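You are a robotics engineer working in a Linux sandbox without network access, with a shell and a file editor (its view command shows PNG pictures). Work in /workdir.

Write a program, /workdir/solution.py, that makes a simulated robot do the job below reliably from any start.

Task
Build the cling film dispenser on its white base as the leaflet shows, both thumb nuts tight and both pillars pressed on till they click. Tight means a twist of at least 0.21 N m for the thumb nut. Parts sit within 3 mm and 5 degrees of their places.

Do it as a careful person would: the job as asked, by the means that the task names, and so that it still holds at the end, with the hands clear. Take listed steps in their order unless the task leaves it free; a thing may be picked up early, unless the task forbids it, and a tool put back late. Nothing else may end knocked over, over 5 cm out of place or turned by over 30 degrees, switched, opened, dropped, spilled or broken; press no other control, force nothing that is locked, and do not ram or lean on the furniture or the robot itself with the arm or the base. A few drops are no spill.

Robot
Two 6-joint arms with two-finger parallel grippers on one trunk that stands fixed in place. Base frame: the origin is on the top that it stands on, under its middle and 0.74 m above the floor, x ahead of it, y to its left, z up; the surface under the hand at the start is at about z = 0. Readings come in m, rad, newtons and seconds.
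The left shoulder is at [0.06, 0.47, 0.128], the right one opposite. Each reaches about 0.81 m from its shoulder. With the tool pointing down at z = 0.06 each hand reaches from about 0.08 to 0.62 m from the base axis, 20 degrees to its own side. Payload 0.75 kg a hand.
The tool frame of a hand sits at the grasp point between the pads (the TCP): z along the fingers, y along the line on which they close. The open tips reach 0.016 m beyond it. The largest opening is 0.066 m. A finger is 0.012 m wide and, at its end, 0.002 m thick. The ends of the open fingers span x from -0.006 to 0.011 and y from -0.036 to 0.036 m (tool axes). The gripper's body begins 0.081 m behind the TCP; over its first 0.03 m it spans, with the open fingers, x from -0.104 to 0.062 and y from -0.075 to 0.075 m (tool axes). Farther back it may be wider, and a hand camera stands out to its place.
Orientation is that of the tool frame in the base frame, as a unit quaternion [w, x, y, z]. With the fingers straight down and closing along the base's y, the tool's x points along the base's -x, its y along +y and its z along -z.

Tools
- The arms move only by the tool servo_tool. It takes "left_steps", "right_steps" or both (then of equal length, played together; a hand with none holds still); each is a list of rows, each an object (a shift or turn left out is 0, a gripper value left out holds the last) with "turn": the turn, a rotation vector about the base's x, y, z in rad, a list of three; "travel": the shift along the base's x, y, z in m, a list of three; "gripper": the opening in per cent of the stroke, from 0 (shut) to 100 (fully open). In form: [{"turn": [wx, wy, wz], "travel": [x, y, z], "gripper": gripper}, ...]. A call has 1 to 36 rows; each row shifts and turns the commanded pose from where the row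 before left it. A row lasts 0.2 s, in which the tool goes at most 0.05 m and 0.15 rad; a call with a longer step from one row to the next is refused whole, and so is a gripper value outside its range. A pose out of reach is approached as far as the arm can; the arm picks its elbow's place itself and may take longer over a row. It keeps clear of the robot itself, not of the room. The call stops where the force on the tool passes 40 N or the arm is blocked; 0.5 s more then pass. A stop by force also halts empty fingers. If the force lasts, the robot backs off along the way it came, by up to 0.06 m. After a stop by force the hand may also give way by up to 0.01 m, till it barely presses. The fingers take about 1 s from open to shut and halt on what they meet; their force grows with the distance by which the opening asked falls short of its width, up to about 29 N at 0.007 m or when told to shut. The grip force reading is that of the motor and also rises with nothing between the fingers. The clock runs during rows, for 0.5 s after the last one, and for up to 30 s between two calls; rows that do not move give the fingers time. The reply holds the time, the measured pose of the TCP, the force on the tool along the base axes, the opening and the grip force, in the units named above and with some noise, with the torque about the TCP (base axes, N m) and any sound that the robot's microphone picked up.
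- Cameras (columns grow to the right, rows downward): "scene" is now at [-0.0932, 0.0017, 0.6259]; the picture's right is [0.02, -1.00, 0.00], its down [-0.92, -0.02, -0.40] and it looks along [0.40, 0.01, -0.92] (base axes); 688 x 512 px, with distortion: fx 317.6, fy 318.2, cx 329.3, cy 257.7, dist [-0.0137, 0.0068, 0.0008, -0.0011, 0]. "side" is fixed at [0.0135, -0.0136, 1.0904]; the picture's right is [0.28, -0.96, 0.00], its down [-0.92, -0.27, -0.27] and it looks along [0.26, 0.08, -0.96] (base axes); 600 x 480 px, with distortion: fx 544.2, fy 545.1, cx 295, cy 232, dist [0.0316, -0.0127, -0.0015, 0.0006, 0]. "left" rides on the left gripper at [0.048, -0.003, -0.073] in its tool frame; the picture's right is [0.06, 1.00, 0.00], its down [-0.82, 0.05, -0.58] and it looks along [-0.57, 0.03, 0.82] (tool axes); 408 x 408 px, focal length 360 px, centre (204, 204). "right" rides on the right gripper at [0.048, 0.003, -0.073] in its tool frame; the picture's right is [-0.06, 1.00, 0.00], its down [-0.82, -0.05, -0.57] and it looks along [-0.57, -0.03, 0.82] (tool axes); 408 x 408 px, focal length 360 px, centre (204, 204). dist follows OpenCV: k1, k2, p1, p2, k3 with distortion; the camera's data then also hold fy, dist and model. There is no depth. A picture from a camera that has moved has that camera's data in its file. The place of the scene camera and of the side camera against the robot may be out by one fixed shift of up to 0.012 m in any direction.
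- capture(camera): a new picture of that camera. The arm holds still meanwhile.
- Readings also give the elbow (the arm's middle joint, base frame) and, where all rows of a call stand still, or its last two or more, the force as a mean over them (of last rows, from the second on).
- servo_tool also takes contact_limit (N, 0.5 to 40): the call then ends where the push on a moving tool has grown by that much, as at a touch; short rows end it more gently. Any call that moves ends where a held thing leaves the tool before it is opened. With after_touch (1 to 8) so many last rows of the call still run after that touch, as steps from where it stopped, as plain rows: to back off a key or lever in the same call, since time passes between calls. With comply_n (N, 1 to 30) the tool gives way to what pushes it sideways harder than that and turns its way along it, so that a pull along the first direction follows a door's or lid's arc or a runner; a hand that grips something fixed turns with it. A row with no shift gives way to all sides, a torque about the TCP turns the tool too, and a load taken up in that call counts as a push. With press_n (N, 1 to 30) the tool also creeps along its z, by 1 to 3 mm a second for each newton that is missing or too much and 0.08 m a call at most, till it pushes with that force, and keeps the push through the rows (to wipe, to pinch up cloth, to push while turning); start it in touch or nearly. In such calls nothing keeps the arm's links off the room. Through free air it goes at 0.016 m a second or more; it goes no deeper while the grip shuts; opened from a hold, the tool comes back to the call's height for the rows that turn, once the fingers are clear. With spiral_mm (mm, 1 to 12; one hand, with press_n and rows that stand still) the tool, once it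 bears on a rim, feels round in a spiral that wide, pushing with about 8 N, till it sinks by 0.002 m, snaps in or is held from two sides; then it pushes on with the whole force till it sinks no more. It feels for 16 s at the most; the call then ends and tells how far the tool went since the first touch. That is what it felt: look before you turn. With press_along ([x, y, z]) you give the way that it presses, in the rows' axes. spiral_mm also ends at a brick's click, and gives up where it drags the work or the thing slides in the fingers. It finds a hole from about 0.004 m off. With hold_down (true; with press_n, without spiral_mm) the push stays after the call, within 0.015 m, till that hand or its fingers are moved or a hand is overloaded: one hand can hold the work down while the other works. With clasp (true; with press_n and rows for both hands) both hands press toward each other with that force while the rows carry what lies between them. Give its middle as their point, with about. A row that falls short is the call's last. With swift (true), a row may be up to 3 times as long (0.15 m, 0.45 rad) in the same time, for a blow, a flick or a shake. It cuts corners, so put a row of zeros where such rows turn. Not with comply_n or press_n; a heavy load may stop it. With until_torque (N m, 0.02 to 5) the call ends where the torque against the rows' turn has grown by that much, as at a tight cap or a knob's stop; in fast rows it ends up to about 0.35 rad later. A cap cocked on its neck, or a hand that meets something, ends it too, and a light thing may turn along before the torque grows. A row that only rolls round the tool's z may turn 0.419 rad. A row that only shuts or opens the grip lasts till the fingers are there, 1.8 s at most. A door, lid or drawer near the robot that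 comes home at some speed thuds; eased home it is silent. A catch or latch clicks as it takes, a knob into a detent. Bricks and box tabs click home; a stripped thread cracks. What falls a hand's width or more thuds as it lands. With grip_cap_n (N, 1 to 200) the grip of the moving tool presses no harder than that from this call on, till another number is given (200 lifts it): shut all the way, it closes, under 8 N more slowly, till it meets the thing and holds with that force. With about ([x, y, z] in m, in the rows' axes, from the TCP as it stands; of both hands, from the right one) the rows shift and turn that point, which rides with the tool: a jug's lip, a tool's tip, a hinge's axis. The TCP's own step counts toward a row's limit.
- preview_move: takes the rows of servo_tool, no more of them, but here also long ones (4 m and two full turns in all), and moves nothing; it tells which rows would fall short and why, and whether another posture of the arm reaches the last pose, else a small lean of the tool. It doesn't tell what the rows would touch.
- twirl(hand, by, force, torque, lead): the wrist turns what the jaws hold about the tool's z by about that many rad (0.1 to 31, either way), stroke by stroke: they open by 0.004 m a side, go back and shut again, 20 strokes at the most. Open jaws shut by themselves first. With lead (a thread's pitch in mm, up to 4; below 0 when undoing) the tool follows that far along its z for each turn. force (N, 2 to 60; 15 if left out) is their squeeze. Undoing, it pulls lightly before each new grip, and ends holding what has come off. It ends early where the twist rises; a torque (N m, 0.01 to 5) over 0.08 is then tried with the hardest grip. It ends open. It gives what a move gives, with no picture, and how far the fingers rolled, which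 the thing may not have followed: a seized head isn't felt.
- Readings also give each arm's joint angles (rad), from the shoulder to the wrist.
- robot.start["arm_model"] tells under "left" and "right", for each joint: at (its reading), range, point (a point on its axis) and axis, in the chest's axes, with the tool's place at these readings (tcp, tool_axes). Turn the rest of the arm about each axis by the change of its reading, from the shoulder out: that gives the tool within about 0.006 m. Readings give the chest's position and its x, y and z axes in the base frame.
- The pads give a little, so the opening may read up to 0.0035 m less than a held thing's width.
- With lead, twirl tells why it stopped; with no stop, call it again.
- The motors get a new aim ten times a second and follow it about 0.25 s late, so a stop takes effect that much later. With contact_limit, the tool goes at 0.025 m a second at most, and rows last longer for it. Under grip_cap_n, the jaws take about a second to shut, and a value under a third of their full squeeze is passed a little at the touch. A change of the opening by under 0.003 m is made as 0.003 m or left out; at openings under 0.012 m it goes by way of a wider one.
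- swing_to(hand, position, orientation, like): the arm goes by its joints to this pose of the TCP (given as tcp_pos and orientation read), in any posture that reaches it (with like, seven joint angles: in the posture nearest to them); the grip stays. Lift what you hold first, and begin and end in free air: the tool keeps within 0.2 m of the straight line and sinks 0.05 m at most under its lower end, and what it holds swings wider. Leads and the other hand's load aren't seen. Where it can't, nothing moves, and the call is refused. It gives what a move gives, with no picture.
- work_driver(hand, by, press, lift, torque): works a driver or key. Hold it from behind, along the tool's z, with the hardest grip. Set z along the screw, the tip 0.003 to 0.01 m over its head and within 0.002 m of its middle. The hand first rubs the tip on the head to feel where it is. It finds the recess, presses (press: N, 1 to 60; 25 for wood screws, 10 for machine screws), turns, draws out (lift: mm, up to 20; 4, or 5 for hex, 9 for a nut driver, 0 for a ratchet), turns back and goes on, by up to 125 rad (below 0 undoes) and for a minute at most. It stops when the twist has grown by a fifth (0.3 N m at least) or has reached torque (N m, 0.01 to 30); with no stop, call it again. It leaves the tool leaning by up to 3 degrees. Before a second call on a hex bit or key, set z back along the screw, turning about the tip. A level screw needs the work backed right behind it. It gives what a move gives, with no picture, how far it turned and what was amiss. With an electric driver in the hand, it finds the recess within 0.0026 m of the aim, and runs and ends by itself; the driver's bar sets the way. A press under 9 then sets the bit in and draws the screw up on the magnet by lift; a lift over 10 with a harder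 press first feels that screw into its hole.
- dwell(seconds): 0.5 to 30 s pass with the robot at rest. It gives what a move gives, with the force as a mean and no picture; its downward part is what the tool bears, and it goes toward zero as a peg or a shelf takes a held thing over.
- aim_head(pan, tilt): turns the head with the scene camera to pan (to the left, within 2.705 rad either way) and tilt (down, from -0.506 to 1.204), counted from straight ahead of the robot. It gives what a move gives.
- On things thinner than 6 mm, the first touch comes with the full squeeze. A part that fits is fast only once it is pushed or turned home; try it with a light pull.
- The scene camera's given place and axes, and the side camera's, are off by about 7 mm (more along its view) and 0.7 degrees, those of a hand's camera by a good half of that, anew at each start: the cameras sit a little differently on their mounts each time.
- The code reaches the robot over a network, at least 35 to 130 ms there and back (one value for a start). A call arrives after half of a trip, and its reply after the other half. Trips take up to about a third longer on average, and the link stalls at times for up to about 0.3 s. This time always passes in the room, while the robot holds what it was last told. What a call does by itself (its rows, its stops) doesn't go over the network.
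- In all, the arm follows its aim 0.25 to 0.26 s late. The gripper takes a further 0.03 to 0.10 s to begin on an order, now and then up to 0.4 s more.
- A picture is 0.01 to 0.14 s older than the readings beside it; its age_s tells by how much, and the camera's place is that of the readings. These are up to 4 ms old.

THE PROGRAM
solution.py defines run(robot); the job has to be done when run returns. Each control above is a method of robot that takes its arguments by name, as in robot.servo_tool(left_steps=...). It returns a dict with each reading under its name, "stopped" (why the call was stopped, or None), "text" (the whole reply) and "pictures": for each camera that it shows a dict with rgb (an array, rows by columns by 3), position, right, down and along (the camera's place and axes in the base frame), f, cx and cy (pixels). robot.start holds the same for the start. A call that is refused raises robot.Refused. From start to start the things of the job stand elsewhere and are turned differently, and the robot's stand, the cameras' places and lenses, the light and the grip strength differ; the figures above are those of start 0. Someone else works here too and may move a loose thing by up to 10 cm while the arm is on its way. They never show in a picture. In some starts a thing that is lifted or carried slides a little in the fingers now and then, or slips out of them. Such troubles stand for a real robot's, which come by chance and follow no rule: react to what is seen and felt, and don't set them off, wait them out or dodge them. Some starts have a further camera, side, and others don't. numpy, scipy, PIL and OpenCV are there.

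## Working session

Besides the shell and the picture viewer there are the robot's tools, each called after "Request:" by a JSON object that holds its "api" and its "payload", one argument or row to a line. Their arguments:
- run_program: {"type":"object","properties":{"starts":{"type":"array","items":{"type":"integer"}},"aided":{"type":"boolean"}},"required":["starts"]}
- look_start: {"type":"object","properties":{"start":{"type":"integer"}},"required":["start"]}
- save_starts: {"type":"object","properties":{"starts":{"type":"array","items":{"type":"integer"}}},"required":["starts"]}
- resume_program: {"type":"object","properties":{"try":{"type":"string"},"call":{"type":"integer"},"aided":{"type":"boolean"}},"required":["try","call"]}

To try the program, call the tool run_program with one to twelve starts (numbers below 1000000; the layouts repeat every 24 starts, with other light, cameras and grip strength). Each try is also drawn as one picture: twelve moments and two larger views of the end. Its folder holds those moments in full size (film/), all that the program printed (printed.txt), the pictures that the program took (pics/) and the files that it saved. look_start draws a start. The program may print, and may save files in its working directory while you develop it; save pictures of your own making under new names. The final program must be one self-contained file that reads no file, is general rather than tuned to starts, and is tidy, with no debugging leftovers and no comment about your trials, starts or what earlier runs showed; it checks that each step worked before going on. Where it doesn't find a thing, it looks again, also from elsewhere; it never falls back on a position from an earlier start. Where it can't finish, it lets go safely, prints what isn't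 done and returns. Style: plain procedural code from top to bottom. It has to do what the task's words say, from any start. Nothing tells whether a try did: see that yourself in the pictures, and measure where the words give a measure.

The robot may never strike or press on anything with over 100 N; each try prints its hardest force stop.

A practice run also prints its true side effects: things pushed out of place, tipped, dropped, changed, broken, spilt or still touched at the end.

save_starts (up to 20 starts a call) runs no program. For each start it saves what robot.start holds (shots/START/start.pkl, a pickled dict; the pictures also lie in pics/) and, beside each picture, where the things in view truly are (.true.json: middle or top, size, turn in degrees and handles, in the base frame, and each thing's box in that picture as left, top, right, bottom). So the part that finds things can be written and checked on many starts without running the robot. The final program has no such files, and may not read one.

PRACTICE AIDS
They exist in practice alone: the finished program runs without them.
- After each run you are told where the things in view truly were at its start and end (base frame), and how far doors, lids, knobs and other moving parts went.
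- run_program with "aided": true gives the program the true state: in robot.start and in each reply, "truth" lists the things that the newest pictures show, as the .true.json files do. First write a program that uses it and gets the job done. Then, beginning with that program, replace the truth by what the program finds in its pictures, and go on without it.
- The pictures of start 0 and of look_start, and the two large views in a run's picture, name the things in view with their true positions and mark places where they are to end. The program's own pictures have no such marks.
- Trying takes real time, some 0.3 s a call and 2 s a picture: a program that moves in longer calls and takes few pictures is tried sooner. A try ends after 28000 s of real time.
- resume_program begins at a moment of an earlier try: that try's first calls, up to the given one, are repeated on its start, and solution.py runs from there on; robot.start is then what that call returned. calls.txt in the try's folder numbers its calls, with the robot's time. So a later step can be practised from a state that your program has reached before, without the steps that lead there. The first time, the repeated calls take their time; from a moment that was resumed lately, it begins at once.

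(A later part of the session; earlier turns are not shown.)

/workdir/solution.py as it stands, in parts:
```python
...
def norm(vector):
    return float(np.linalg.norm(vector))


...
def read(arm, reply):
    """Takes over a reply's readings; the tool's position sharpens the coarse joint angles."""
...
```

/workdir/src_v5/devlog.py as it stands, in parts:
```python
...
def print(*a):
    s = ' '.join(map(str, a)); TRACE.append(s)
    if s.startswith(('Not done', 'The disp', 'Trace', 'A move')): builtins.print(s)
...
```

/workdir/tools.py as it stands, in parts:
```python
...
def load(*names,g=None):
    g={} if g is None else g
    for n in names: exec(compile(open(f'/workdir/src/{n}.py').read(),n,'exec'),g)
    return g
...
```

```bash
cd /workdir && cat > an39.py <<'E'
import pickle,sys,numpy as np
CALLS,LOG,IMS,cell=pickle.load(open(f'runs/{sys.argv[1]}/log.pkl','rb'))
a,b=int(sys.argv[2]),int(sys.argv[3]); name=sys.argv[4]
for i,(n,kw,r) in enumerate(CALLS):
    if a<=i<=b:
        print(i,n,'t %.1f'%r.get('time',0), [k for k in kw], r.get('right_tcp_pos'), r.get('right_width'))
        for t in r.get('truth',[]) or []:
            if name in str(t.get('name')): print('     ',{k:v for k,v in t.items() if k not in('box',)})
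E
python an39.py 020_start34 84 101 bracket | cut -c1-330
```

```text
84 servo_tool t 198.4 ['right_steps'] [0.4788, -0.2761, 0.1257] 0.0659
      {'name': 'side bracket', 'centre': [0.367, 0.223, 0.049], 'size': [0.066, 0.132, 0.078], 'yaw': 90.0, 'tilt': 0, 'foot_top_z': [0.01, 0.088]}
      {'name': 'side bracket', 'centre': [0.471, -0.304, 0.039], 'size': [0.066, 0.132, 0.078], 'yaw': -110.0, 'tilt': 0, 'foot_top_z': [0.0, 0.078]}
85 capture t 0.0 ['camera'] None None
      {'name': 'side bracket', 'centre': [0.367, 0.223, 0.049], 'size': [0.066, 0.132, 0.078], 'yaw': 90.0, 'tilt': 0, 'foot_top_z': [0.01, 0.088]}
      {'name': 'side bracket', 'centre': [0.471, -0.304, 0.039], 'size': [0.066, 0.132, 0.078], 'yaw': -110.0, 'tilt': 0, 'foot_top_z': [0.0, 0.078]}
86 servo_tool t 200.7 ['right_steps'] [0.4791, -0.2758, 0.1259] 0.0175
      {'name': 'side bracket', 'centre': [0.367, 0.223, 0.049], 'size': [0.066, 0.132, 0.078], 'yaw': 90.0, 'tilt': 0, 'foot_top_z': [0.01, 0.088]}
      {'name': 'side bracket', 'centre': [0.471, -0.304, 0.039], 'size': [0.066, 0.132, 0.078], 'yaw': -110.0, 'tilt': 0, 'foot_top_z': [0.0, 0.078]}
87 servo_tool t 202.5 ['right_steps'] [0.4777, -0.2708, 0.1015] 0.0175
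      {'name': 'side bracket', 'centre': [0.367, 0.223, 0.049], 'size': [0.066, 0.132, 0.078], 'yaw': 90.0, 'tilt': 0, 'foot_top_z': [0.01, 0.088]}
      {'name': 'side bracket', 'centre': [0.471, -0.304, 0.039], 'size': [0.066, 0.132, 0.078], 'yaw': -110.0, 'tilt': 0, 'foot_top_z': [0.0, 0.078]}
88 servo_tool t 204.9 ['right_steps'] [0.4786, -0.2725, 0.0744] 0.0175
      {'name': 'side bracket', 'centre': [0.367, 0.223, 0.049], 'size': [0.066, 0.132, 0.078], 'yaw': 90.0, 'tilt': 0, 'foot_top_z': [0.01, 0.088]}
      {'name': 'side bracket', 'centre': [0.471, -0.304, 0.039], 'size': [0.066, 0.132, 0.078], 'yaw': -110.0, 'tilt': 0, 'foot_top_z': [0.0, 0.078]}
89 servo_tool t 206.1 ['right_steps'] [0.4785, -0.2723, 0.0749] 0.0175
      {'name': 'side bracket', 'centre': [0.367, 0.223, 0.049], 'size': [0.066, 0.132, 0.078], 'yaw': 90.0, 'tilt': 0, 'foot_top_z': [0.01, 0.088]}
      {'name': 'side bracket', 'centre': [0.471, -0.304, 0.039], 'size': [0.066, 0.132, 0.078], 'yaw': -110.0, 'tilt': 0, 'foot_top_z': [0.0, 0.078]}
90 servo_tool t 207.7 ['right_steps'] [0.4788, -0.2725, 0.0753] 0.0055
      {'name': 'side bracket', 'centre': [0.367, 0.223, 0.049], 'size': [0.066, 0.132, 0.078], 'yaw': 90.0, 'tilt': 0, 'foot_top_z': [0.01, 0.088]}
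      {'name': 'side bracket', 'centre': [0.471, -0.304, 0.039], 'size': [0.066, 0.132, 0.078], 'yaw': -110.0, 'tilt': 0, 'foot_top_z': [0.0, 0.078]}
91 capture t 0.0 ['camera'] None None
      {'name': 'side bracket', 'centre': [0.367, 0.223, 0.049], 'size': [0.066, 0.132, 0.078], 'yaw': 90.0, 'tilt': 0, 'foot_top_z': [0.01, 0.088]}
      {'name': 'side bracket', 'centre': [0.471, -0.304, 0.039], 'size': [0.066, 0.132, 0.078], 'yaw': -110.0, 'tilt': 0, 'foot_top_z': [0.0, 0.078]}
92 servo_tool t 210.7 ['right_steps'] [0.4784, -0.272, 0.1174] 0.0055
      {'name': 'side bracket', 'centre': [0.367, 0.223, 0.049], 'size': [0.066, 0.132, 0.078], 'yaw': 90.0, 'tilt': 0, 'foot_top_z': [0.01, 0.088]}
      {'name': 'side bracket', 'centre': [0.471, -0.304, 0.081], 'size': [0.066, 0.132, 0.078], 'yaw': -110.0, 'tilt': 0, 'foot_top_z': [0.042, 0.12]}
93 servo_tool t 212.6 ['right_steps'] [0.4768, -0.2721, 0.1933] 0.0
      {'name': 'side bracket', 'centre': [0.367, 0.223, 0.049], 'size': [0.066, 0.132, 0.078], 'yaw': 90.0, 'tilt': 0, 'foot_top_z': [0.01, 0.088]}
      {'name': 'side bracket', 'centre': [0.49, -0.206, 0.035], 'size': [0.066, 0.132, 0.078], 'yaw': -100.0, 'tilt': 88, 'foot_top_z': [0.0, 0.069]}
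94 servo_tool t 213.6 ['right_steps'] [0.4768, -0.2721, 0.1933] 0.0
      {'name': 'side bracket', 'centre': [0.367, 0.223, 0.049], 'size': [0.066, 0.132, 0.078], 'yaw': 90.0, 'tilt': 0, 'foot_top_z': [0.01, 0.088]}
      {'name': 'side bracket', 'centre': [0.49, -0.206, 0.035], 'size': [0.066, 0.132, 0.078], 'yaw': -100.0, 'tilt': 88, 'foot_top_z': [0.0, 0.069]}
95 servo_tool t 214.9 ['right_steps'] [0.4768, -0.2721, 0.1934] 0.0111
      {'name': 'side bracket', 'centre': [0.367, 0.223, 0.049], 'size': [0.066, 0.132, 0.078], 'yaw': 90.0, 'tilt': 0, 'foot_top_z': [0.01, 0.088]}
      {'name': 'side bracket', 'centre': [0.49, -0.206, 0.035], 'size': [0.066, 0.132, 0.078], 'yaw': -100.0, 'tilt': 88, 'foot_top_z': [0.0, 0.069]}
96 servo_tool t 217.9 ['right_steps'] [0.4756, -0.273, 0.2522] 0.0111
      {'name': 'side bracket', 'centre': [0.367, 0.223, 0.049], 'size': [0.066, 0.132, 0.078], 'yaw': 90.0, 'tilt': 0, 'foot_top_z': [0.01, 0.088]}
      {'name': 'side bracket', 'centre': [0.49, -0.206, 0.035], 'size': [0.066, 0.132, 0.078], 'yaw': -100.0, 'tilt': 88, 'foot_top_z': [0.0, 0.069]}
97 servo_tool t 219.7 ['right_steps'] [0.4762, -0.2728, 0.2527] 0.0659
      {'name': 'side bracket', 'centre': [0.367, 0.223, 0.049], 'size': [0.066, 0.132, 0.078], 'yaw': 90.0, 'tilt': 0, 'foot_top_z': [0.01, 0.088]}
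      {'name': 'side bracket', 'centre': [0.49, -0.206, 0.035], 'size': [0.066, 0.132, 0.078], 'yaw': -100.0, 'tilt': 88, 'foot_top_z': [0.0, 0.069]}
98 servo_tool t 224.7 ['right_steps'] [0.3001, -0.4574, 0.2523] 0.0659
      {'name': 'side bracket', 'centre': [0.367, 0.223, 0.049], 'size': [0.066, 0.132, 0.078], 'yaw': 90.0, 'tilt': 0, 'foot_top_z': [0.01, 0.088]}
      {'name': 'side bracket', 'centre': [0.49, -0.206, 0.035], 'size': [0.066, 0.132, 0.078], 'yaw': -100.0, 'tilt': 88, 'foot_top_z': [0.0, 0.069]}
99 capture t 0.0 ['camera'] None None
      {'name': 'side bracket', 'centre': [0.367, 0.223, 0.049], 'size': [0.066, 0.132, 0.078], 'yaw': 90.0, 'tilt': 0, 'foot_top_z': [0.01, 0.088]}
      {'name': 'side bracket', 'centre': [0.49, -0.206, 0.035], 'size': [0.066, 0.132, 0.078], 'yaw': -100.0, 'tilt': 88, 'foot_top_z': [0.0, 0.069]}
100 servo_tool t 235.4 ['right_steps'] [0.4778, -0.2379, 0.1231] 0.0659
      {'name': 'side bracket', 'centre': [0.367, 0.223, 0.049], 'size': [0.066, 0.132, 0.078], 'yaw': 90.0, 'tilt': 0, 'foot_top_z': [0.01, 0.088]}
      {'name': 'side bracket', 'centre': [0.49, -0.206, 0.035], 'size': [0.066, 0.132, 0.078], 'yaw': -100.0, 'tilt': 88, 'foot_top_z': [0.0, 0.069]}
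101 capture t 0.0 ['camera'] None None
      {'name': 'side bracket', 'centre': [0.367, 0.223, 0.049], 'size': [0.066, 0.132, 0.078], 'yaw': 90.0, 'tilt': 0, 'foot_top_z': [0.01, 0.088]}
      {'name': 'side bracket', 'centre': [0.49, -0.206, 0.035], 'size': [0.066, 0.132, 0.078], 'yaw': -100.0, 'tilt': 88, 'foot_top_z': [0.0, 0.069]}
```

```bash
cd /workdir && grep -l "held thing left" runs/*/trace.txt; grep -h -B3 "held thing left the tool; the commanded pose is now the measured one'" runs/*/trace.txt | cut -c1-170 | grep -v "^--" | head -100; ls runs | wc -l
```

```text
runs/014_start11/trace.txt
runs/014_start13/trace.txt
runs/014_start3/trace.txt
runs/015_start17/trace.txt
runs/015_start19/trace.txt
runs/015_start23/trace.txt
runs/017_start40/trace.txt
runs/020_start33/trace.txt
runs/020_start34/trace.txt
runs/020_start37/trace.txt
  locate rod 0.99 [ 0.05 -0.12 -0.68] [-0.13 -0.04  0.05] sd [0.15 0.44 0.53]
  gripped rod w 12.0 [-0.02  0.78 -0.33] [0.3  0.02 0.2 ]
   fit_held rod 0.7 0.97 [ 0.08 -0.06  0.02] [ 0.03 -0.    0.33] w 12.0
   >> 663 servo_tool ['stopped in row 10 (left hand): the held thing left the tool; the commanded pose is now the measured one']
  locate rod 1.00 [ 0.19 -0.09 -0.6 ] [-0.09 -0.02  0.03] sd [0.15 0.43 0.53]
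  gripped rod w 11.9 [-0.05  0.15 -0.89] [ 0.09 -0.07 -0.34]
   fit_held rod 0.7 0.96 [ 0.03 -0.03 -0.08] [-0.01 -0.13 -0.18] w 11.9
   >> 704 servo_tool ['stopped in row 10 (left hand): the held thing left the tool; the commanded pose is now the measured one']
  locate rod 1.00 [-0.1  -0.21 -0.71] [-0.09 -0.05 -0.05] sd [0.17 0.42 0.53]
  gripped rod w 11.9 [-0.07  0.44 -0.05] [ 0.16 -0.15 -0.1 ]
   fit_held rod 0.7 0.97 [ 0.18 -0.04 -0.13] [-0.02 -0.07 -0.15] w 11.9
   >> 719 servo_tool ['stopped in row 7 (left hand): the held thing left the tool; the commanded pose is now the measured one']
  locate ring 0.88 [ 0.54  1.31 -0.3 ] [ 0.04  0.19 -0.27] sd [0.06 0.13 0.21]
  gripped ring w 25.5 [ 0.1  -0.45 -0.16] [ 0.11  0.03 -0.27]
   fit_held ring 0.7 0.70 [ 0.17  0.13 -0.19] [-0.1  -0.02  0.13] w 25.5
   >> 539 servo_tool ['stopped in row 9 (right hand): the held thing left the tool; the commanded pose is now the measured one']
  locate ring 0.93 [ 1.47  0.19 -1.3 ] [0.05 0.27 0.18] sd [0.06 0.1  0.17]
  gripped ring w 25.2 [-0.5   0.57 -1.76] [-0.1   0.46 -0.01]
   fit_held ring 0.7 0.84 [-0.26 -0.14  0.24] [ 0.14 -0.3   0.45] w 25.2
   >> 556 servo_tool ['stopped in row 6 (right hand): the held thing left the tool; the commanded pose is now the measured one']
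  locate roller 0.99 [-0.48  0.2   0.09] [0.24 0.03 0.02] sd [0.1  0.44 0.26]
  gripped roller w 22.9 [-0.37  0.03  0.64] [-0.13 -0.06  0.02]
   fit_held roller 0.7 0.96 [0.39 0.12 0.05] [ 0.   -0.34  0.07] w 22.9
   >> 547 servo_tool ['stopped in row 8 (left hand): the held thing left the tool; the commanded pose is now the measured one']
  locate rod 0.97 [ 0.18  0.04 -0.07] [-0.02  0.   -0.09] sd [0.05 0.44 0.3 ]
  gripped rod w 12.0 [-0.73 -0.27 -0.32] [-0.14  0.37 -0.12]
   fit_held rod 0.7 0.93 [0.19 0.1  0.36] [-0.01  0.16 -0.1 ] w 12.0
   >> 655 servo_tool ['stopped in row 7 (left hand): the held thing left the tool; the commanded pose is now the measured one']
  locate bracket 0.99 [1.23 0.61 0.06] [0.1  0.11 0.12] sd [0.17 0.09 0.28]
  gripped bracket w 5.7 [ 0.15 -0.31 -0.42] [ 0.03  0.06 -0.08]
   fit_held bracket 0.7 0.97 [ 0.37  0.03 -0.3 ] [ 0.08  0.02 -0.12] w 5.7
   >> 72 servo_tool ['stopped in row 8 (left hand): the held thing left the tool; the commanded pose is now the measured one']
  locate roller 0.99 [ 0.03  0.13 -0.05] [ 0.06 -0.03 -0.07] sd [0.1  0.37 0.24]
  gripped roller w 23.1 [-0.23 -0.02 -0.93] [ 0.12 -0.05  0.68]
   fit_held roller 0.7 0.89 [0.28 0.15 0.24] [-0.   -0.22  0.64] w 23.1
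   >> 678 servo_tool ['stopped in row 7 (left hand): the held thing left the tool; the commanded pose is now the measured one']
  locate rod 1.00 [-0.27  0.03 -0.16] [ 0.16  0.05 -0.02] sd [0.13 0.42 0.29]
  gripped rod w 12.0 [ 0.07 -0.28  0.1 ] [-0.05  0.06 -0.19]
   fit_held rod 0.7 0.98 [ 0.28 -0.07  0.42] [-0.03  0.07 -0.16] w 12.0
   >> 735 servo_tool ['stopped in row 7 (left hand): the held thing left the tool; the commanded pose is now the measured one']
  locate pillar 0.78 [ 2.52 -0.8  -0.05] [ 0.06 -0.01  0.01] sd [0.27 0.3  0.33]
  gripped pillar w 18.5 [-0.68 -0.18 -1.  ] [0.19 0.16 0.44]
   fit_held pillar 0.7 0.71 [-0.07  0.06  0.31] [ 0.08 -0.14 -0.03] w 18.5
   >> 537 servo_tool ['stopped in row 21 (right hand): the held thing left the tool; the commanded pose is now the measured one']
  locate bracket 0.98 [-2.11  3.67 -0.13] [0.13 0.25 0.28] sd [0.16 0.13 0.32]
  gripped bracket w 5.5 [ 0.7  -0.61  0.11] [ 0.05 -0.1   0.08]
   fit_held bracket 0.7 0.94 [0.24 0.15 0.35] [0.1  0.13 0.  ] w 5.5
   >> 93 servo_tool ['stopped in row 5 (right hand): the held thing left the tool; the commanded pose is now the measured one']
  locate roller 1.00 [-0.21  0.08 -0.14] [-0.   -0.01 -0.1 ] sd [0.18 0.34 0.25]
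  gripped roller w 23.0 [0.9  0.94 1.16] [ 0.16 -0.14  0.14]
   fit_held roller 0.7 0.96 [ 0.27 -0.3   0.  ] [-0.11  0.08  0.19] w 23.0
   >> 633 servo_tool ['stopped in row 9 (left hand): the held thing left the tool; the commanded pose is now the measured one']
74
```

```bash
cd /workdir && python an39.py 020_start33 534 546 pillar | cut -c1-230; grep -n -A12 "537 servo_tool" runs/020_start33/trace.txt | cut -c1-250
```

```text
534 servo_tool t 1135.8 ['right_steps'] [0.2448, -0.1756, 0.0378] 0.0185
      {'name': 'pillar', 'centre': [0.242, 0.118, 0.039], 'size': [0.02, 0.02, 0.058], 'yaw': -41.0, 'tilt': 0, 'foot_top_z': [0.01, 0.068]}
      {'name': 'pillar', 'centre': [0.248, -0.173, 0.029], 'size': [0.02, 0.02, 0.058], 'yaw': -109.0, 'tilt': 0, 'foot_top_z': [0.0, 0.058]}
535 capture t 0.0 ['camera'] None None
      {'name': 'pillar', 'centre': [0.242, 0.118, 0.039], 'size': [0.02, 0.02, 0.058], 'yaw': -41.0, 'tilt': 0, 'foot_top_z': [0.01, 0.068]}
      {'name': 'pillar', 'centre': [0.248, -0.173, 0.029], 'size': [0.02, 0.02, 0.058], 'yaw': -109.0, 'tilt': 0, 'foot_top_z': [0.0, 0.058]}
536 servo_tool t 1138.7 ['right_steps'] [0.2434, -0.1729, 0.0826] 0.0185
      {'name': 'pillar', 'centre': [0.242, 0.118, 0.039], 'size': [0.02, 0.02, 0.058], 'yaw': -41.0, 'tilt': 0, 'foot_top_z': [0.01, 0.068]}
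      {'name': 'pillar', 'centre': [0.247, -0.171, 0.074], 'size': [0.02, 0.02, 0.058], 'yaw': -109.0, 'tilt': 0, 'foot_top_z': [0.045, 0.103]}
537 servo_tool t 1143.7 ['right_steps'] [0.2413, -0.0216, 0.0881] 0.0
      {'name': 'pillar', 'centre': [0.242, 0.118, 0.039], 'size': [0.02, 0.02, 0.058], 'yaw': -41.0, 'tilt': 0, 'foot_top_z': [0.01, 0.068]}
      {'name': 'pillar', 'centre': [0.242, -0.018, 0.04], 'size': [0.02, 0.02, 0.058], 'yaw': -61.0, 'tilt': 1, 'foot_top_z': [0.011, 0.07]}
538 servo_tool t 1144.6 ['right_steps'] [0.2413, -0.0216, 0.0881] 0.0
      {'name': 'pillar', 'centre': [0.242, 0.118, 0.039], 'size': [0.02, 0.02, 0.058], 'yaw': -41.0, 'tilt': 0, 'foot_top_z': [0.01, 0.068]}
      {'name': 'pillar', 'centre': [0.242, -0.018, 0.04], 'size': [0.02, 0.02, 0.058], 'yaw': -61.0, 'tilt': 1, 'foot_top_z': [0.011, 0.07]}
539 servo_tool t 1146.2 ['right_steps'] [0.2413, -0.0217, 0.0881] 0.0252
      {'name': 'pillar', 'centre': [0.242, 0.118, 0.039], 'size': [0.02, 0.02, 0.058], 'yaw': -41.0, 'tilt': 0, 'foot_top_z': [0.01, 0.068]}
      {'name': 'pillar', 'centre': [0.242, -0.018, 0.04], 'size': [0.02, 0.02, 0.058], 'yaw': -61.0, 'tilt': 0, 'foot_top_z': [0.011, 0.069]}
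540 servo_tool t 1149.2 ['right_steps'] [0.241, -0.0224, 0.1458] 0.0252
      {'name': 'pillar', 'centre': [0.242, 0.118, 0.039], 'size': [0.02, 0.02, 0.058], 'yaw': -41.0, 'tilt': 0, 'foot_top_z': [0.01, 0.068]}
      {'name': 'pillar', 'centre': [0.242, -0.018, 0.04], 'size': [0.02, 0.02, 0.058], 'yaw': -61.0, 'tilt': 0, 'foot_top_z': [0.011, 0.069]}
541 servo_tool t 1151.1 ['right_steps'] [0.241, -0.0224, 0.1459] 0.0659
      {'name': 'pillar', 'centre': [0.242, 0.118, 0.039], 'size': [0.02, 0.02, 0.058], 'yaw': -41.0, 'tilt': 0, 'foot_top_z': [0.01, 0.068]}
      {'name': 'pillar', 'centre': [0.242, -0.018, 0.04], 'size': [0.02, 0.02, 0.058], 'yaw': -61.0, 'tilt': 0, 'foot_top_z': [0.011, 0.069]}
542 servo_tool t 1157.3 ['right_steps'] [0.3033, -0.4748, 0.2516] 0.0659
      {'name': 'pillar', 'centre': [0.242, 0.118, 0.039], 'size': [0.02, 0.02, 0.058], 'yaw': -41.0, 'tilt': 0, 'foot_top_z': [0.01, 0.068]}
      {'name': 'pillar', 'centre': [0.242, -0.018, 0.04], 'size': [0.02, 0.02, 0.058], 'yaw': -61.0, 'tilt': 0, 'foot_top_z': [0.011, 0.069]}
543 capture t 0.0 ['camera'] None None
      {'name': 'pillar', 'centre': [0.242, 0.118, 0.039], 'size': [0.02, 0.02, 0.058], 'yaw': -41.0, 'tilt': 0, 'foot_top_z': [0.01, 0.068]}
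      {'name': 'pillar', 'centre': [0.242, -0.018, 0.04], 'size': [0.02, 0.02, 0.058], 'yaw': -61.0, 'tilt': 0, 'foot_top_z': [0.011, 0.069]}
544 servo_tool t 1169.0 ['left_steps'] [0.3037, -0.4748, 0.2522] 0.0659
      {'name': 'pillar', 'centre': [0.242, 0.118, 0.039], 'size': [0.02, 0.02, 0.058], 'yaw': -41.0, 'tilt': 0, 'foot_top_z': [0.01, 0.068]}
      {'name': 'pillar', 'centre': [0.242, -0.018, 0.04], 'size': [0.02, 0.02, 0.058], 'yaw': -61.0, 'tilt': 0, 'foot_top_z': [0.011, 0.069]}
545 capture t 0.0 ['camera'] None None
      {'name': 'pillar', 'centre': [0.242, 0.118, 0.039], 'size': [0.02, 0.02, 0.058], 'yaw': -41.0, 'tilt': 0, 'foot_top_z': [0.01, 0.068]}
      {'name': 'pillar', 'centre': [0.242, -0.018, 0.04], 'size': [0.02, 0.02, 0.058], 'yaw': -61.0, 'tilt': 0, 'foot_top_z': [0.011, 0.069]}
546 servo_tool t 1170.9 ['left_steps'] [0.3038, -0.4748, 0.2522] 0.0659
      {'name': 'pillar', 'centre': [0.242, 0.118, 0.039], 'size': [0.02, 0.02, 0.058], 'yaw': -41.0, 'tilt': 0, 'foot_top_z': [0.01, 0.068]}
      {'name': 'pillar', 'centre': [0.242, -0.018, 0.04], 'size': [0.02, 0.02, 0.058], 'yaw': -61.0, 'tilt': 0, 'foot_top_z': [0.011, 0.069]}
246:   >> 537 servo_tool ['stopped in row 21 (right hand): the held thing left the tool; the commanded pose is now the measured one']
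247-STOPPED stopped in row 21 (right hand): the held thing left the tool; the commanded pose is now the measured one
248-CARRY FAILED taken  538
249-NOT BUILT  543
250-survey rin(231,-362,92;0.1) pil(234,-8,0;0.3) rod(395,428,110;0.1) rod(233,364,110;0.1) fil(463,455,111;0.2) rol(284,384,111;0.1) rol(342,407,110;0.1)
251-carry left pillar cost 0.0  lean 0.0 q [ 1.22  0.66  1.19 -0.01  1.29 -0.05] [ 1.22  0.66  1.19 -0.01  1.29 -0.06] 544
252-  locate pillar 0.74 [ 2.04 -0.07  0.06] [ 0.01  0.04 -0.52] sd [0.26 0.31 0.33]
253-  gripped pillar w 18.5 [-0.36  0.23 -0.71] [ 0.07  0.04 -0.14]
254-   fit_held pillar 0.7 0.69 [-0.19  0.34 -0.55] [ 0.18  0.3  -0.05] w 18.5
255-   fit_held pillar 0.4 0.78 [ 0.03 -0.   -0.02] [-0.  0. -0.] w 18.5
256-   fit_held pillar 4.0 0.77 [ 0.14 -0.01 -0.15] [-0.03 -0.08 -0.01] w 18.5
257-  base left 0.88 [ 0.25  0.03 -1.07] [0.11 0.06 0.1 ]
258-   lower 12.5 [ 0.53 -0.19 12.25] [-0.09 -0.08 -0.13]
```

```bash
cd /workdir && cat mk.sh && cp -r src src_v6 && cat > final.py <<'E'
import re
names='a_geom b_shapes c_vision d_arm e_scene f_hand g_plan h_work i_main'.split()
import os
names=[n for n in 'a_geom b_shapes c_vision d_arm e_scene f_hand g_plan h_work h_zright i_main'.split() if os.path.exists(f'src/{n}.py')]
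text=''.join(open(f'src/{n}.py').read() for n in names)
text='\n'.join(l.rstrip() for l in text.split('\n') if not l.rstrip().endswith('# DEV'))
text=re.sub(r'\n{4,}','\n\n\n',text).rstrip()+'\n'
text=re.sub(r'\n+(# -{20,})',r'\n\n\n\1',text)
open('solution.py','w').write(text)
E
python final.py && python -m py_compile solution.py && wc solution.py && awk 'length>130' solution.py | wc -l; python -m pyflakes solution.py 2>&1 | head; grep -n "LOG\|SHOW\|CALLS\|DEV" solution.py
```

```text
cd /workdir; cat src/a_geom.py src/devlog.py src/b_shapes.py src/c_vision.py src/d_arm.py src/e_scene.py src/f_hand.py src/g_plan.py src/h_work.py src/${1:-i_main}.py > solution.py; python -m py_compile solution.py
 1405  9161 65946 solution.py
1
python3.13: No module named pyflakes
```

Request:
{"api": "run_program", "payload": {
  "starts": [100,101,102]
}}

```text
start 100: the program ran to its end; ended at 1711 s after 815 calls; force stops 0; side effects: none; picture: runs/021_start100/film.png
truly, at the start (base frame, m): side bracket middle [0.364, -0.228, 0.039], turned 96.0 degrees; side bracket middle [0.462, -0.338, 0.039], turned -107.0 degrees; cup ring middle [0.303, -0.388, 0.018], turned -88.0 degrees; roller middle [0.252, 0.415, 0.026], turned -105.0 degrees; guide rod middle [0.198, 0.429, 0.026], turned -105.0 degrees; roller middle [0.311, 0.399, 0.026], turned -105.0 degrees; guide rod middle [0.365, 0.385, 0.026], turned -105.0 degrees; narrow film roll middle [0.435, 0.367, 0.037], turned -105.0 degrees; thumb nut middle [0.093, -0.066, 0.01], turned -120.0 degrees; pillar middle [0.295, -0.15, 0.029], turned -75.0 degrees; thumb nut middle [0.092, -0.206, 0.01], turned -111.0 degrees; pillar middle [0.243, -0.218, 0.029], turned -87.0 degrees; leaflet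 middle [0.574, 0.006, 0.133], turned -88.0 degrees; roller rack middle [0.322, 0.396, 0.016], turned -105.0 degrees; ring stand middle [0.303, -0.388, 0.007], turned -88.0 degrees
truly, at the end (base frame, m): side bracket middle [0.367, 0.173, 0.049], turned 91.0 degrees; side bracket middle [0.365, -0.073, 0.049], turned -90.0 degrees; cup ring middle [0.242, 0.05, 0.059], turned -90.0 degrees; roller middle [0.345, 0.051, 0.077], turned 89.0 degrees; guide rod middle [0.314, 0.05, 0.077], turned 89.0 degrees; roller middle [0.388, 0.049, 0.077], turned -91.0 degrees; guide rod middle [0.419, 0.05, 0.077], turned -90.0 degrees; narrow film roll middle [0.366, 0.05, 0.113], turned -91.0 degrees; thumb nut middle [0.366, 0.188, 0.026], turned -68.0 degrees; pillar middle [0.242, -0.018, 0.039], turned -59.0 degrees; thumb nut middle [0.366, -0.088, 0.026], turned -76.0 degrees; pillar middle [0.242, 0.118, 0.039], turned -72.0 degrees; roller rack middle [0.324, 0.396, 0.016], turned -105.0 degrees; ring stand middle [0.303, -0.388, 0.007], turned -88.0 degrees
Done: left side bracket
Done: right side bracket
Done: left thumb nut
Done: right thumb nut
Done: left pillar
Done: right pillar
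Done: cup ring
Done: far roller
Done: near roller
Done: far rod
Done: near rod
Done: film roll
The dispenser is built.

start 101: the program ran to its end; ended at 1553 s after 764 calls; force stops 0; side effects: none; picture: runs/021_start101/film.png
truly, at the start (base frame, m): side bracket middle [0.365, -0.218, 0.039], turned 98.0 degrees; side bracket middle [0.434, -0.369, 0.039], turned -111.0 degrees; cup ring middle [0.276, -0.378, 0.018], turned -82.0 degrees; roller middle [0.348, 0.368, 0.026], turned -77.0 degrees; guide rod middle [0.294, 0.356, 0.026], turned -77.0 degrees; roller middle [0.409, 0.381, 0.026], turned -77.0 degrees; guide rod middle [0.462, 0.393, 0.026], turned -77.0 degrees; narrow film roll middle [0.533, 0.409, 0.037], turned -77.0 degrees; thumb nut middle [0.174, -0.185, 0.01], turned -83.0 degrees; pillar middle [0.258, -0.162, 0.029], turned -102.0 degrees; thumb nut middle [0.192, -0.241, 0.01], turned -111.0 degrees; pillar middle [0.26, -0.216, 0.029], turned -84.0 degrees; leaflet middle [0.58, -0.048, 0.133], turned -90.0 degrees; roller rack middle [0.419, 0.384, 0.016], turned -77.0 degrees; ring stand middle [0.276, -0.378, 0.007], turned -82.0 degrees
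truly, at the end (base frame, m): side bracket middle [0.366, 0.173, 0.049], turned 90.0 degrees; side bracket middle [0.367, -0.072, 0.049], turned -90.0 degrees; cup ring middle [0.242, 0.05, 0.059], turned -90.0 degrees; roller middle [0.388, 0.049, 0.077], turned -90.0 degrees; guide rod middle [0.313, 0.05, 0.077], turned -90.0 degrees; roller middle [0.345, 0.049, 0.077], turned -90.0 degrees; guide rod middle [0.419, 0.05, 0.077], turned -90.0 degrees; narrow film roll middle [0.366, 0.049, 0.113], turned -90.0 degrees; thumb nut middle [0.366, 0.188, 0.026], turned -146.0 degrees; pillar middle [0.242, -0.018, 0.039], turned -89.0 degrees; thumb nut middle [0.366, -0.088, 0.026], turned -98.0 degrees; pillar middle [0.242, 0.118, 0.039], turned -53.0 degrees; ring stand middle [0.276, -0.378, 0.007], turned -82.0 degrees; roller rack middle [0.421, 0.384, 0.016], turned -77.0 degrees
Done: left side bracket
Done: right side bracket
Done: left thumb nut
Done: right thumb nut
Done: left pillar
Done: right pillar
Done: cup ring
Done: far roller
Done: near roller
Done: far rod
Done: near rod
Done: film roll
The dispenser is built.

start 102: the program ran to its end; ended at 1542 s after 704 calls; force stops 0; side effects: none; picture: runs/021_start102/film.png
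truly, at the start (base frame, m): side bracket middle [0.368, -0.318, 0.039], turned 82.0 degrees; side bracket middle [0.446, -0.466, 0.039], turned -103.0 degrees; cup ring middle [0.268, -0.485, 0.018], turned -81.0 degrees; roller middle [0.188, 0.264, 0.026], turned -79.0 degrees; guide rod middle [0.134, 0.253, 0.026], turned -79.0 degrees; roller middle [0.248, 0.276, 0.026], turned -79.0 degrees; guide rod middle [0.302, 0.286, 0.026], turned -79.0 degrees; narrow film roll middle [0.373, 0.301, 0.037], turned -79.0 degrees; thumb nut middle [0.116, -0.166, 0.01], turned -99.0 degrees; pillar middle [0.142, -0.251, 0.029], turned -115.0 degrees; thumb nut middle [0.212, -0.34, 0.01], turned -82.0 degrees; pillar middle [0.265, -0.335, 0.029], turned -113.0 degrees; leaflet middle [0.574, -0.119, 0.133], turned -87.0 degrees; roller rack middle [0.259, 0.278, 0.016], turned -79.0 degrees; ring stand middle [0.268, -0.485, 0.007], turned -81.0 degrees
truly, at the end (base frame, m): side bracket middle [0.366, 0.073, 0.049], turned 90.0 degrees; side bracket middle [0.365, -0.173, 0.049], turned -90.0 degrees; cup ring middle [0.242, -0.05, 0.059], turned 90.0 degrees; roller middle [0.387, -0.049, 0.077], turned -90.0 degrees; guide rod middle [0.419, -0.049, 0.077], turned -90.0 degrees; roller middle [0.344, -0.052, 0.077], turned -90.0 degrees; guide rod middle [0.313, -0.049, 0.077], turned -90.0 degrees; narrow film roll middle [0.366, -0.051, 0.113], turned -90.0 degrees; thumb nut middle [0.366, 0.088, 0.026], turned 168.0 degrees; pillar middle [0.242, 0.018, 0.039], turned -115.0 degrees; thumb nut middle [0.366, -0.188, 0.026], turned -71.0 degrees; pillar middle [0.242, -0.118, 0.039], turned -82.0 degrees; ring stand middle [0.268, -0.485, 0.007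], turned -81.0 degrees; roller rack middle [0.259, 0.278, 0.016], turned -79.0 degrees
Done: left side bracket
Done: right side bracket
Done: left thumb nut
Done: right thumb nut
Done: left pillar
Done: right pillar
Done: cup ring
Done: far roller
Done: near roller
Done: far rod
Done: near rod
Done: film roll
The dispenser is built.
```

```bash
cd /workdir && cp solution.py fallback_v1.py
cat > an40.py <<'E'
import pickle,sys,glob,numpy as np
for f in sorted(glob.glob('runs/*/trace.txt')):
    if 'held thing left' not in open(f).read(): continue
    CALLS,LOG,IMS,cell=pickle.load(open(f.replace('trace.txt','log.pkl'),'rb'))
    for i,(n,kw,r) in enumerate(CALLS):
        if 'held thing left' in (r.get('stopped') or ''):
            side='left' if 'left_steps' in kw else 'right'
            print(f,i,r['stopped'][:20],'rows',len(kw[side+'_steps']),'tcp',CALLS[i-1][2].get(side+'_tcp_pos') or CALLS[i-2][2].get(side+'_tcp_pos'),r[side+'_tcp_pos'],'dt %.1f'%(r['time']-(CALLS[i-1][2].get('time') or CALLS[i-2][2].get('time'))))
            if 'truth' not in r: continue
            p=np.array(r[side+'_tcp_pos'])
            for j in (i-3,i-1,i,i+4):
                ts=[t for t in CALLS[j][2].get('truth',[]) if t['name'] not in('roller rack','ring stand','leaflet')]
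                if ts:
                    t=min(ts,key=lambda t:np.linalg.norm(np.array(t['centre'][:2])-p[:2]))
                    print('     ',j,t['name'],t['centre'],t['yaw'],t['tilt'])
E
python an40.py
```

```text
runs/014_start11/trace.txt 663 stopped in row 10 (l rows 10 tcp [0.4591, 0.3875, 0.0325] [0.4606, 0.3867, 0.0788] dt 2.9
      660 guide rod [0.459, 0.385, 0.026] -73.0 11
      662 guide rod [0.46, 0.385, 0.026] -73.0 11
      663 guide rod [0.46, 0.384, 0.026] -73.0 11
      667 guide rod [0.46, 0.384, 0.026] -73.0 11
runs/014_start11/trace.txt 704 stopped in row 10 (l rows 10 tcp [0.2963, 0.336, 0.0319] [0.2969, 0.3354, 0.0791] dt 2.9
      701 guide rod [0.296, 0.335, 0.026] -73.0 11
      703 guide rod [0.297, 0.335, 0.026] -73.0 11
      704 guide rod [0.297, 0.334, 0.026] -73.0 11
      708 guide rod [0.297, 0.334, 0.026] -73.0 11
runs/014_start11/trace.txt 719 stopped in row 7 (le rows 10 tcp [0.2956, 0.3359, 0.0324] [0.2973, 0.3352, 0.0727] dt 2.6
      716 guide rod [0.297, 0.334, 0.026] -73.0 11
      718 guide rod [0.297, 0.334, 0.026] -73.0 11
      719 guide rod [0.296, 0.334, 0.026] -73.0 15
      723 guide rod [0.296, 0.334, 0.026] -73.0 15
runs/014_start13/trace.txt 539 stopped in row 9 (ri rows 10 tcp [0.2337, -0.4325, 0.0263] [0.2349, -0.4315, 0.0713] dt 2.9
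      536 cup ring [0.229, -0.366, 0.018] -86.0 0
      538 cup ring [0.229, -0.366, 0.018] -87.0 0
      539 cup ring [0.232, -0.369, 0.018] -87.0 0
      543 cup ring [0.232, -0.369, 0.018] -87.0 0
runs/014_start3/trace.txt 556 stopped in row 6 (ri rows 10 tcp [0.2431, -0.432, 0.0237] [0.2446, -0.4316, 0.0536] dt 2.4
      553 cup ring [0.222, -0.374, 0.018] -68.0 0
      555 cup ring [0.222, -0.374, 0.018] -69.0 0
      556 cup ring [0.223, -0.374, 0.018] -68.0 0
      560 cup ring [0.223, -0.374, 0.018] -68.0 0
runs/015_start17/trace.txt 547 stopped in row 8 (le rows 10 tcp [0.192, 0.2685, 0.0335] [0.1912, 0.2691, 0.0769] dt 2.8
      544 roller [0.192, 0.264, 0.026] -79.0 11
      546 roller [0.192, 0.264, 0.026] -79.0 11
      547 roller [0.191, 0.265, 0.026] -79.0 11
      551 roller [0.191, 0.265, 0.026] -79.0 11
runs/015_start19/trace.txt 655 stopped in row 7 (le rows 10 tcp [0.4261, 0.4134, 0.034] [0.426, 0.4138, 0.0747] dt 2.7
      652 guide rod [0.426, 0.412, 0.026] -87.0 11
      654 guide rod [0.426, 0.412, 0.026] -87.0 11
      655 guide rod [0.426, 0.412, 0.026] -87.0 11
      659 guide rod [0.426, 0.412, 0.026] -87.0 11
runs/015_start23/trace.txt 72 stopped in row 8 (le rows 10 tcp [0.3315, 0.0066, 0.0834] [0.3305, 0.0077, 0.1271] dt 2.8
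      69 side bracket [0.331, 0.033, 0.049] 90.0 0
      71 side bracket [0.331, 0.033, 0.049] 90.0 0
      72 side bracket [0.335, 0.027, 0.049] 89.0 0
      76 side bracket [0.335, 0.027, 0.049] 89.0 0
runs/015_start23/trace.txt 678 stopped in row 7 (le rows 10 tcp [0.2828, 0.4, 0.0323] [0.283, 0.4006, 0.0689] dt 2.6
      675 roller [0.283, 0.399, 0.026] -104.0 11
      677 roller [0.283, 0.399, 0.026] -104.0 11
      678 roller [0.283, 0.4, 0.026] -104.0 11
      682 roller [0.283, 0.4, 0.026] -104.0 11
runs/017_start40/trace.txt 735 stopped in row 7 (le rows 10 tcp [0.3266, 0.2999, 0.034] [0.3293, 0.2989, 0.0699] dt 2.4
      732 guide rod [0.327, 0.297, 0.026] -75.0 11
      734 guide rod [0.327, 0.297, 0.026] -75.0 11
      735 guide rod [0.327, 0.296, 0.026] -74.0 11
      739 guide rod [0.327, 0.296, 0.026] -74.0 11
runs/020_start33/trace.txt 537 stopped in row 21 (r rows 23 tcp [0.2434, -0.1729, 0.0826] [0.2413, -0.0216, 0.0881] dt 5.0
      534 side bracket [0.366, -0.073, 0.049] -90.0 0
      536 side bracket [0.366, -0.073, 0.049] -90.0 0
      537 pillar [0.242, -0.018, 0.04] -61.0 1
      541 pillar [0.242, -0.018, 0.04] -61.0 0
runs/020_start34/trace.txt 93 stopped in row 5 (ri rows 28 tcp [0.4784, -0.272, 0.1174] [0.4768, -0.2721, 0.1933] dt 1.9
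      90 side bracket [0.471, -0.304, 0.039] -110.0 0
      92 side bracket [0.471, -0.304, 0.081] -110.0 0
      93 side bracket [0.49, -0.206, 0.035] -100.0 88
      97 side bracket [0.49, -0.206, 0.035] -100.0 88
runs/020_start37/trace.txt 633 stopped in row 9 (le rows 10 tcp [0.3675, 0.39, 0.0348] [0.3686, 0.3911, 0.0793] dt 3.0
      630 roller [0.367, 0.389, 0.026] -117.0 11
      632 roller [0.368, 0.389, 0.026] -117.0 11
      633 roller [0.368, 0.391, 0.026] -117.0 11
      637 roller [0.368, 0.391, 0.026] -117.0 11
```

```bash
cd /workdir && cat ed.py && for k in bracket nut pillar ring rod roller film; do echo -n "$k: "; cat runs/01[4-9]*/trace.txt runs/020*/trace.txt | grep "locate $k" | awk '{print $3}' | sort -n | awk '{a[NR]=$1} END{for(i=1;i<=12;i++)printf "%s ",a[i]; print "| n",NR,"median",a[int(NR/2)]}'; done; diff src/i_main.py src/x_main.py
```

```text
def sub(f,a,b):
    s=open('src/'+f+'.py').read(); assert s.count(a)==1,(f,a,s.count(a)); open('src/'+f+'.py','w').write(s.replace(a,b))
def cut(f,a,b,new):
    s=open('src/'+f+'.py').read(); i=s.index(a); j=s.index(b,i) if b else len(s); open('src/'+f+'.py','w').write(s[:i]+new+s[j:])
bracket: 0.05 0.07 0.07 0.10 0.15 0.40 0.44 0.50 0.54 0.61 0.66 0.70 | n 155 median 0.98
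nut: 0.00 0.00 0.00 0.05 0.08 0.13 0.13 0.16 0.16 0.18 0.19 0.23 | n 138 median 0.94
pillar: 0.66 0.66 0.70 0.70 0.74 0.75 0.78 0.78 0.81 0.83 0.86 0.89 | n 101 median 1.00
ring: 0.79 0.81 0.83 0.85 0.86 0.86 0.88 0.88 0.88 0.89 0.90 0.91 | n 48 median 0.92
rod: 0.93 0.94 0.94 0.95 0.95 0.95 0.95 0.95 0.95 0.95 0.95 0.95 | n 202 median 1.00
roller: 0.23 0.52 0.55 0.78 0.97 0.98 0.98 0.98 0.98 0.98 0.98 0.98 | n 194 median 1.00
film: 0.95 0.96 0.96 0.97 0.97 0.97 0.97 0.98 0.98 0.98 0.99 0.99 | n 90 median 1.00
75a76
>         if cell['blind']: cell['things'] = [t for t in cell['things'] if t['kind'] != kind or t.get('seen')]
107a109
>     cell['blind'] = any(t['kind'] == 'ring' and t['T'][0, 3] < 0.12 and abs(t['T'][1, 3] + 0.23) < 0.02 for t in cell['things'])
```

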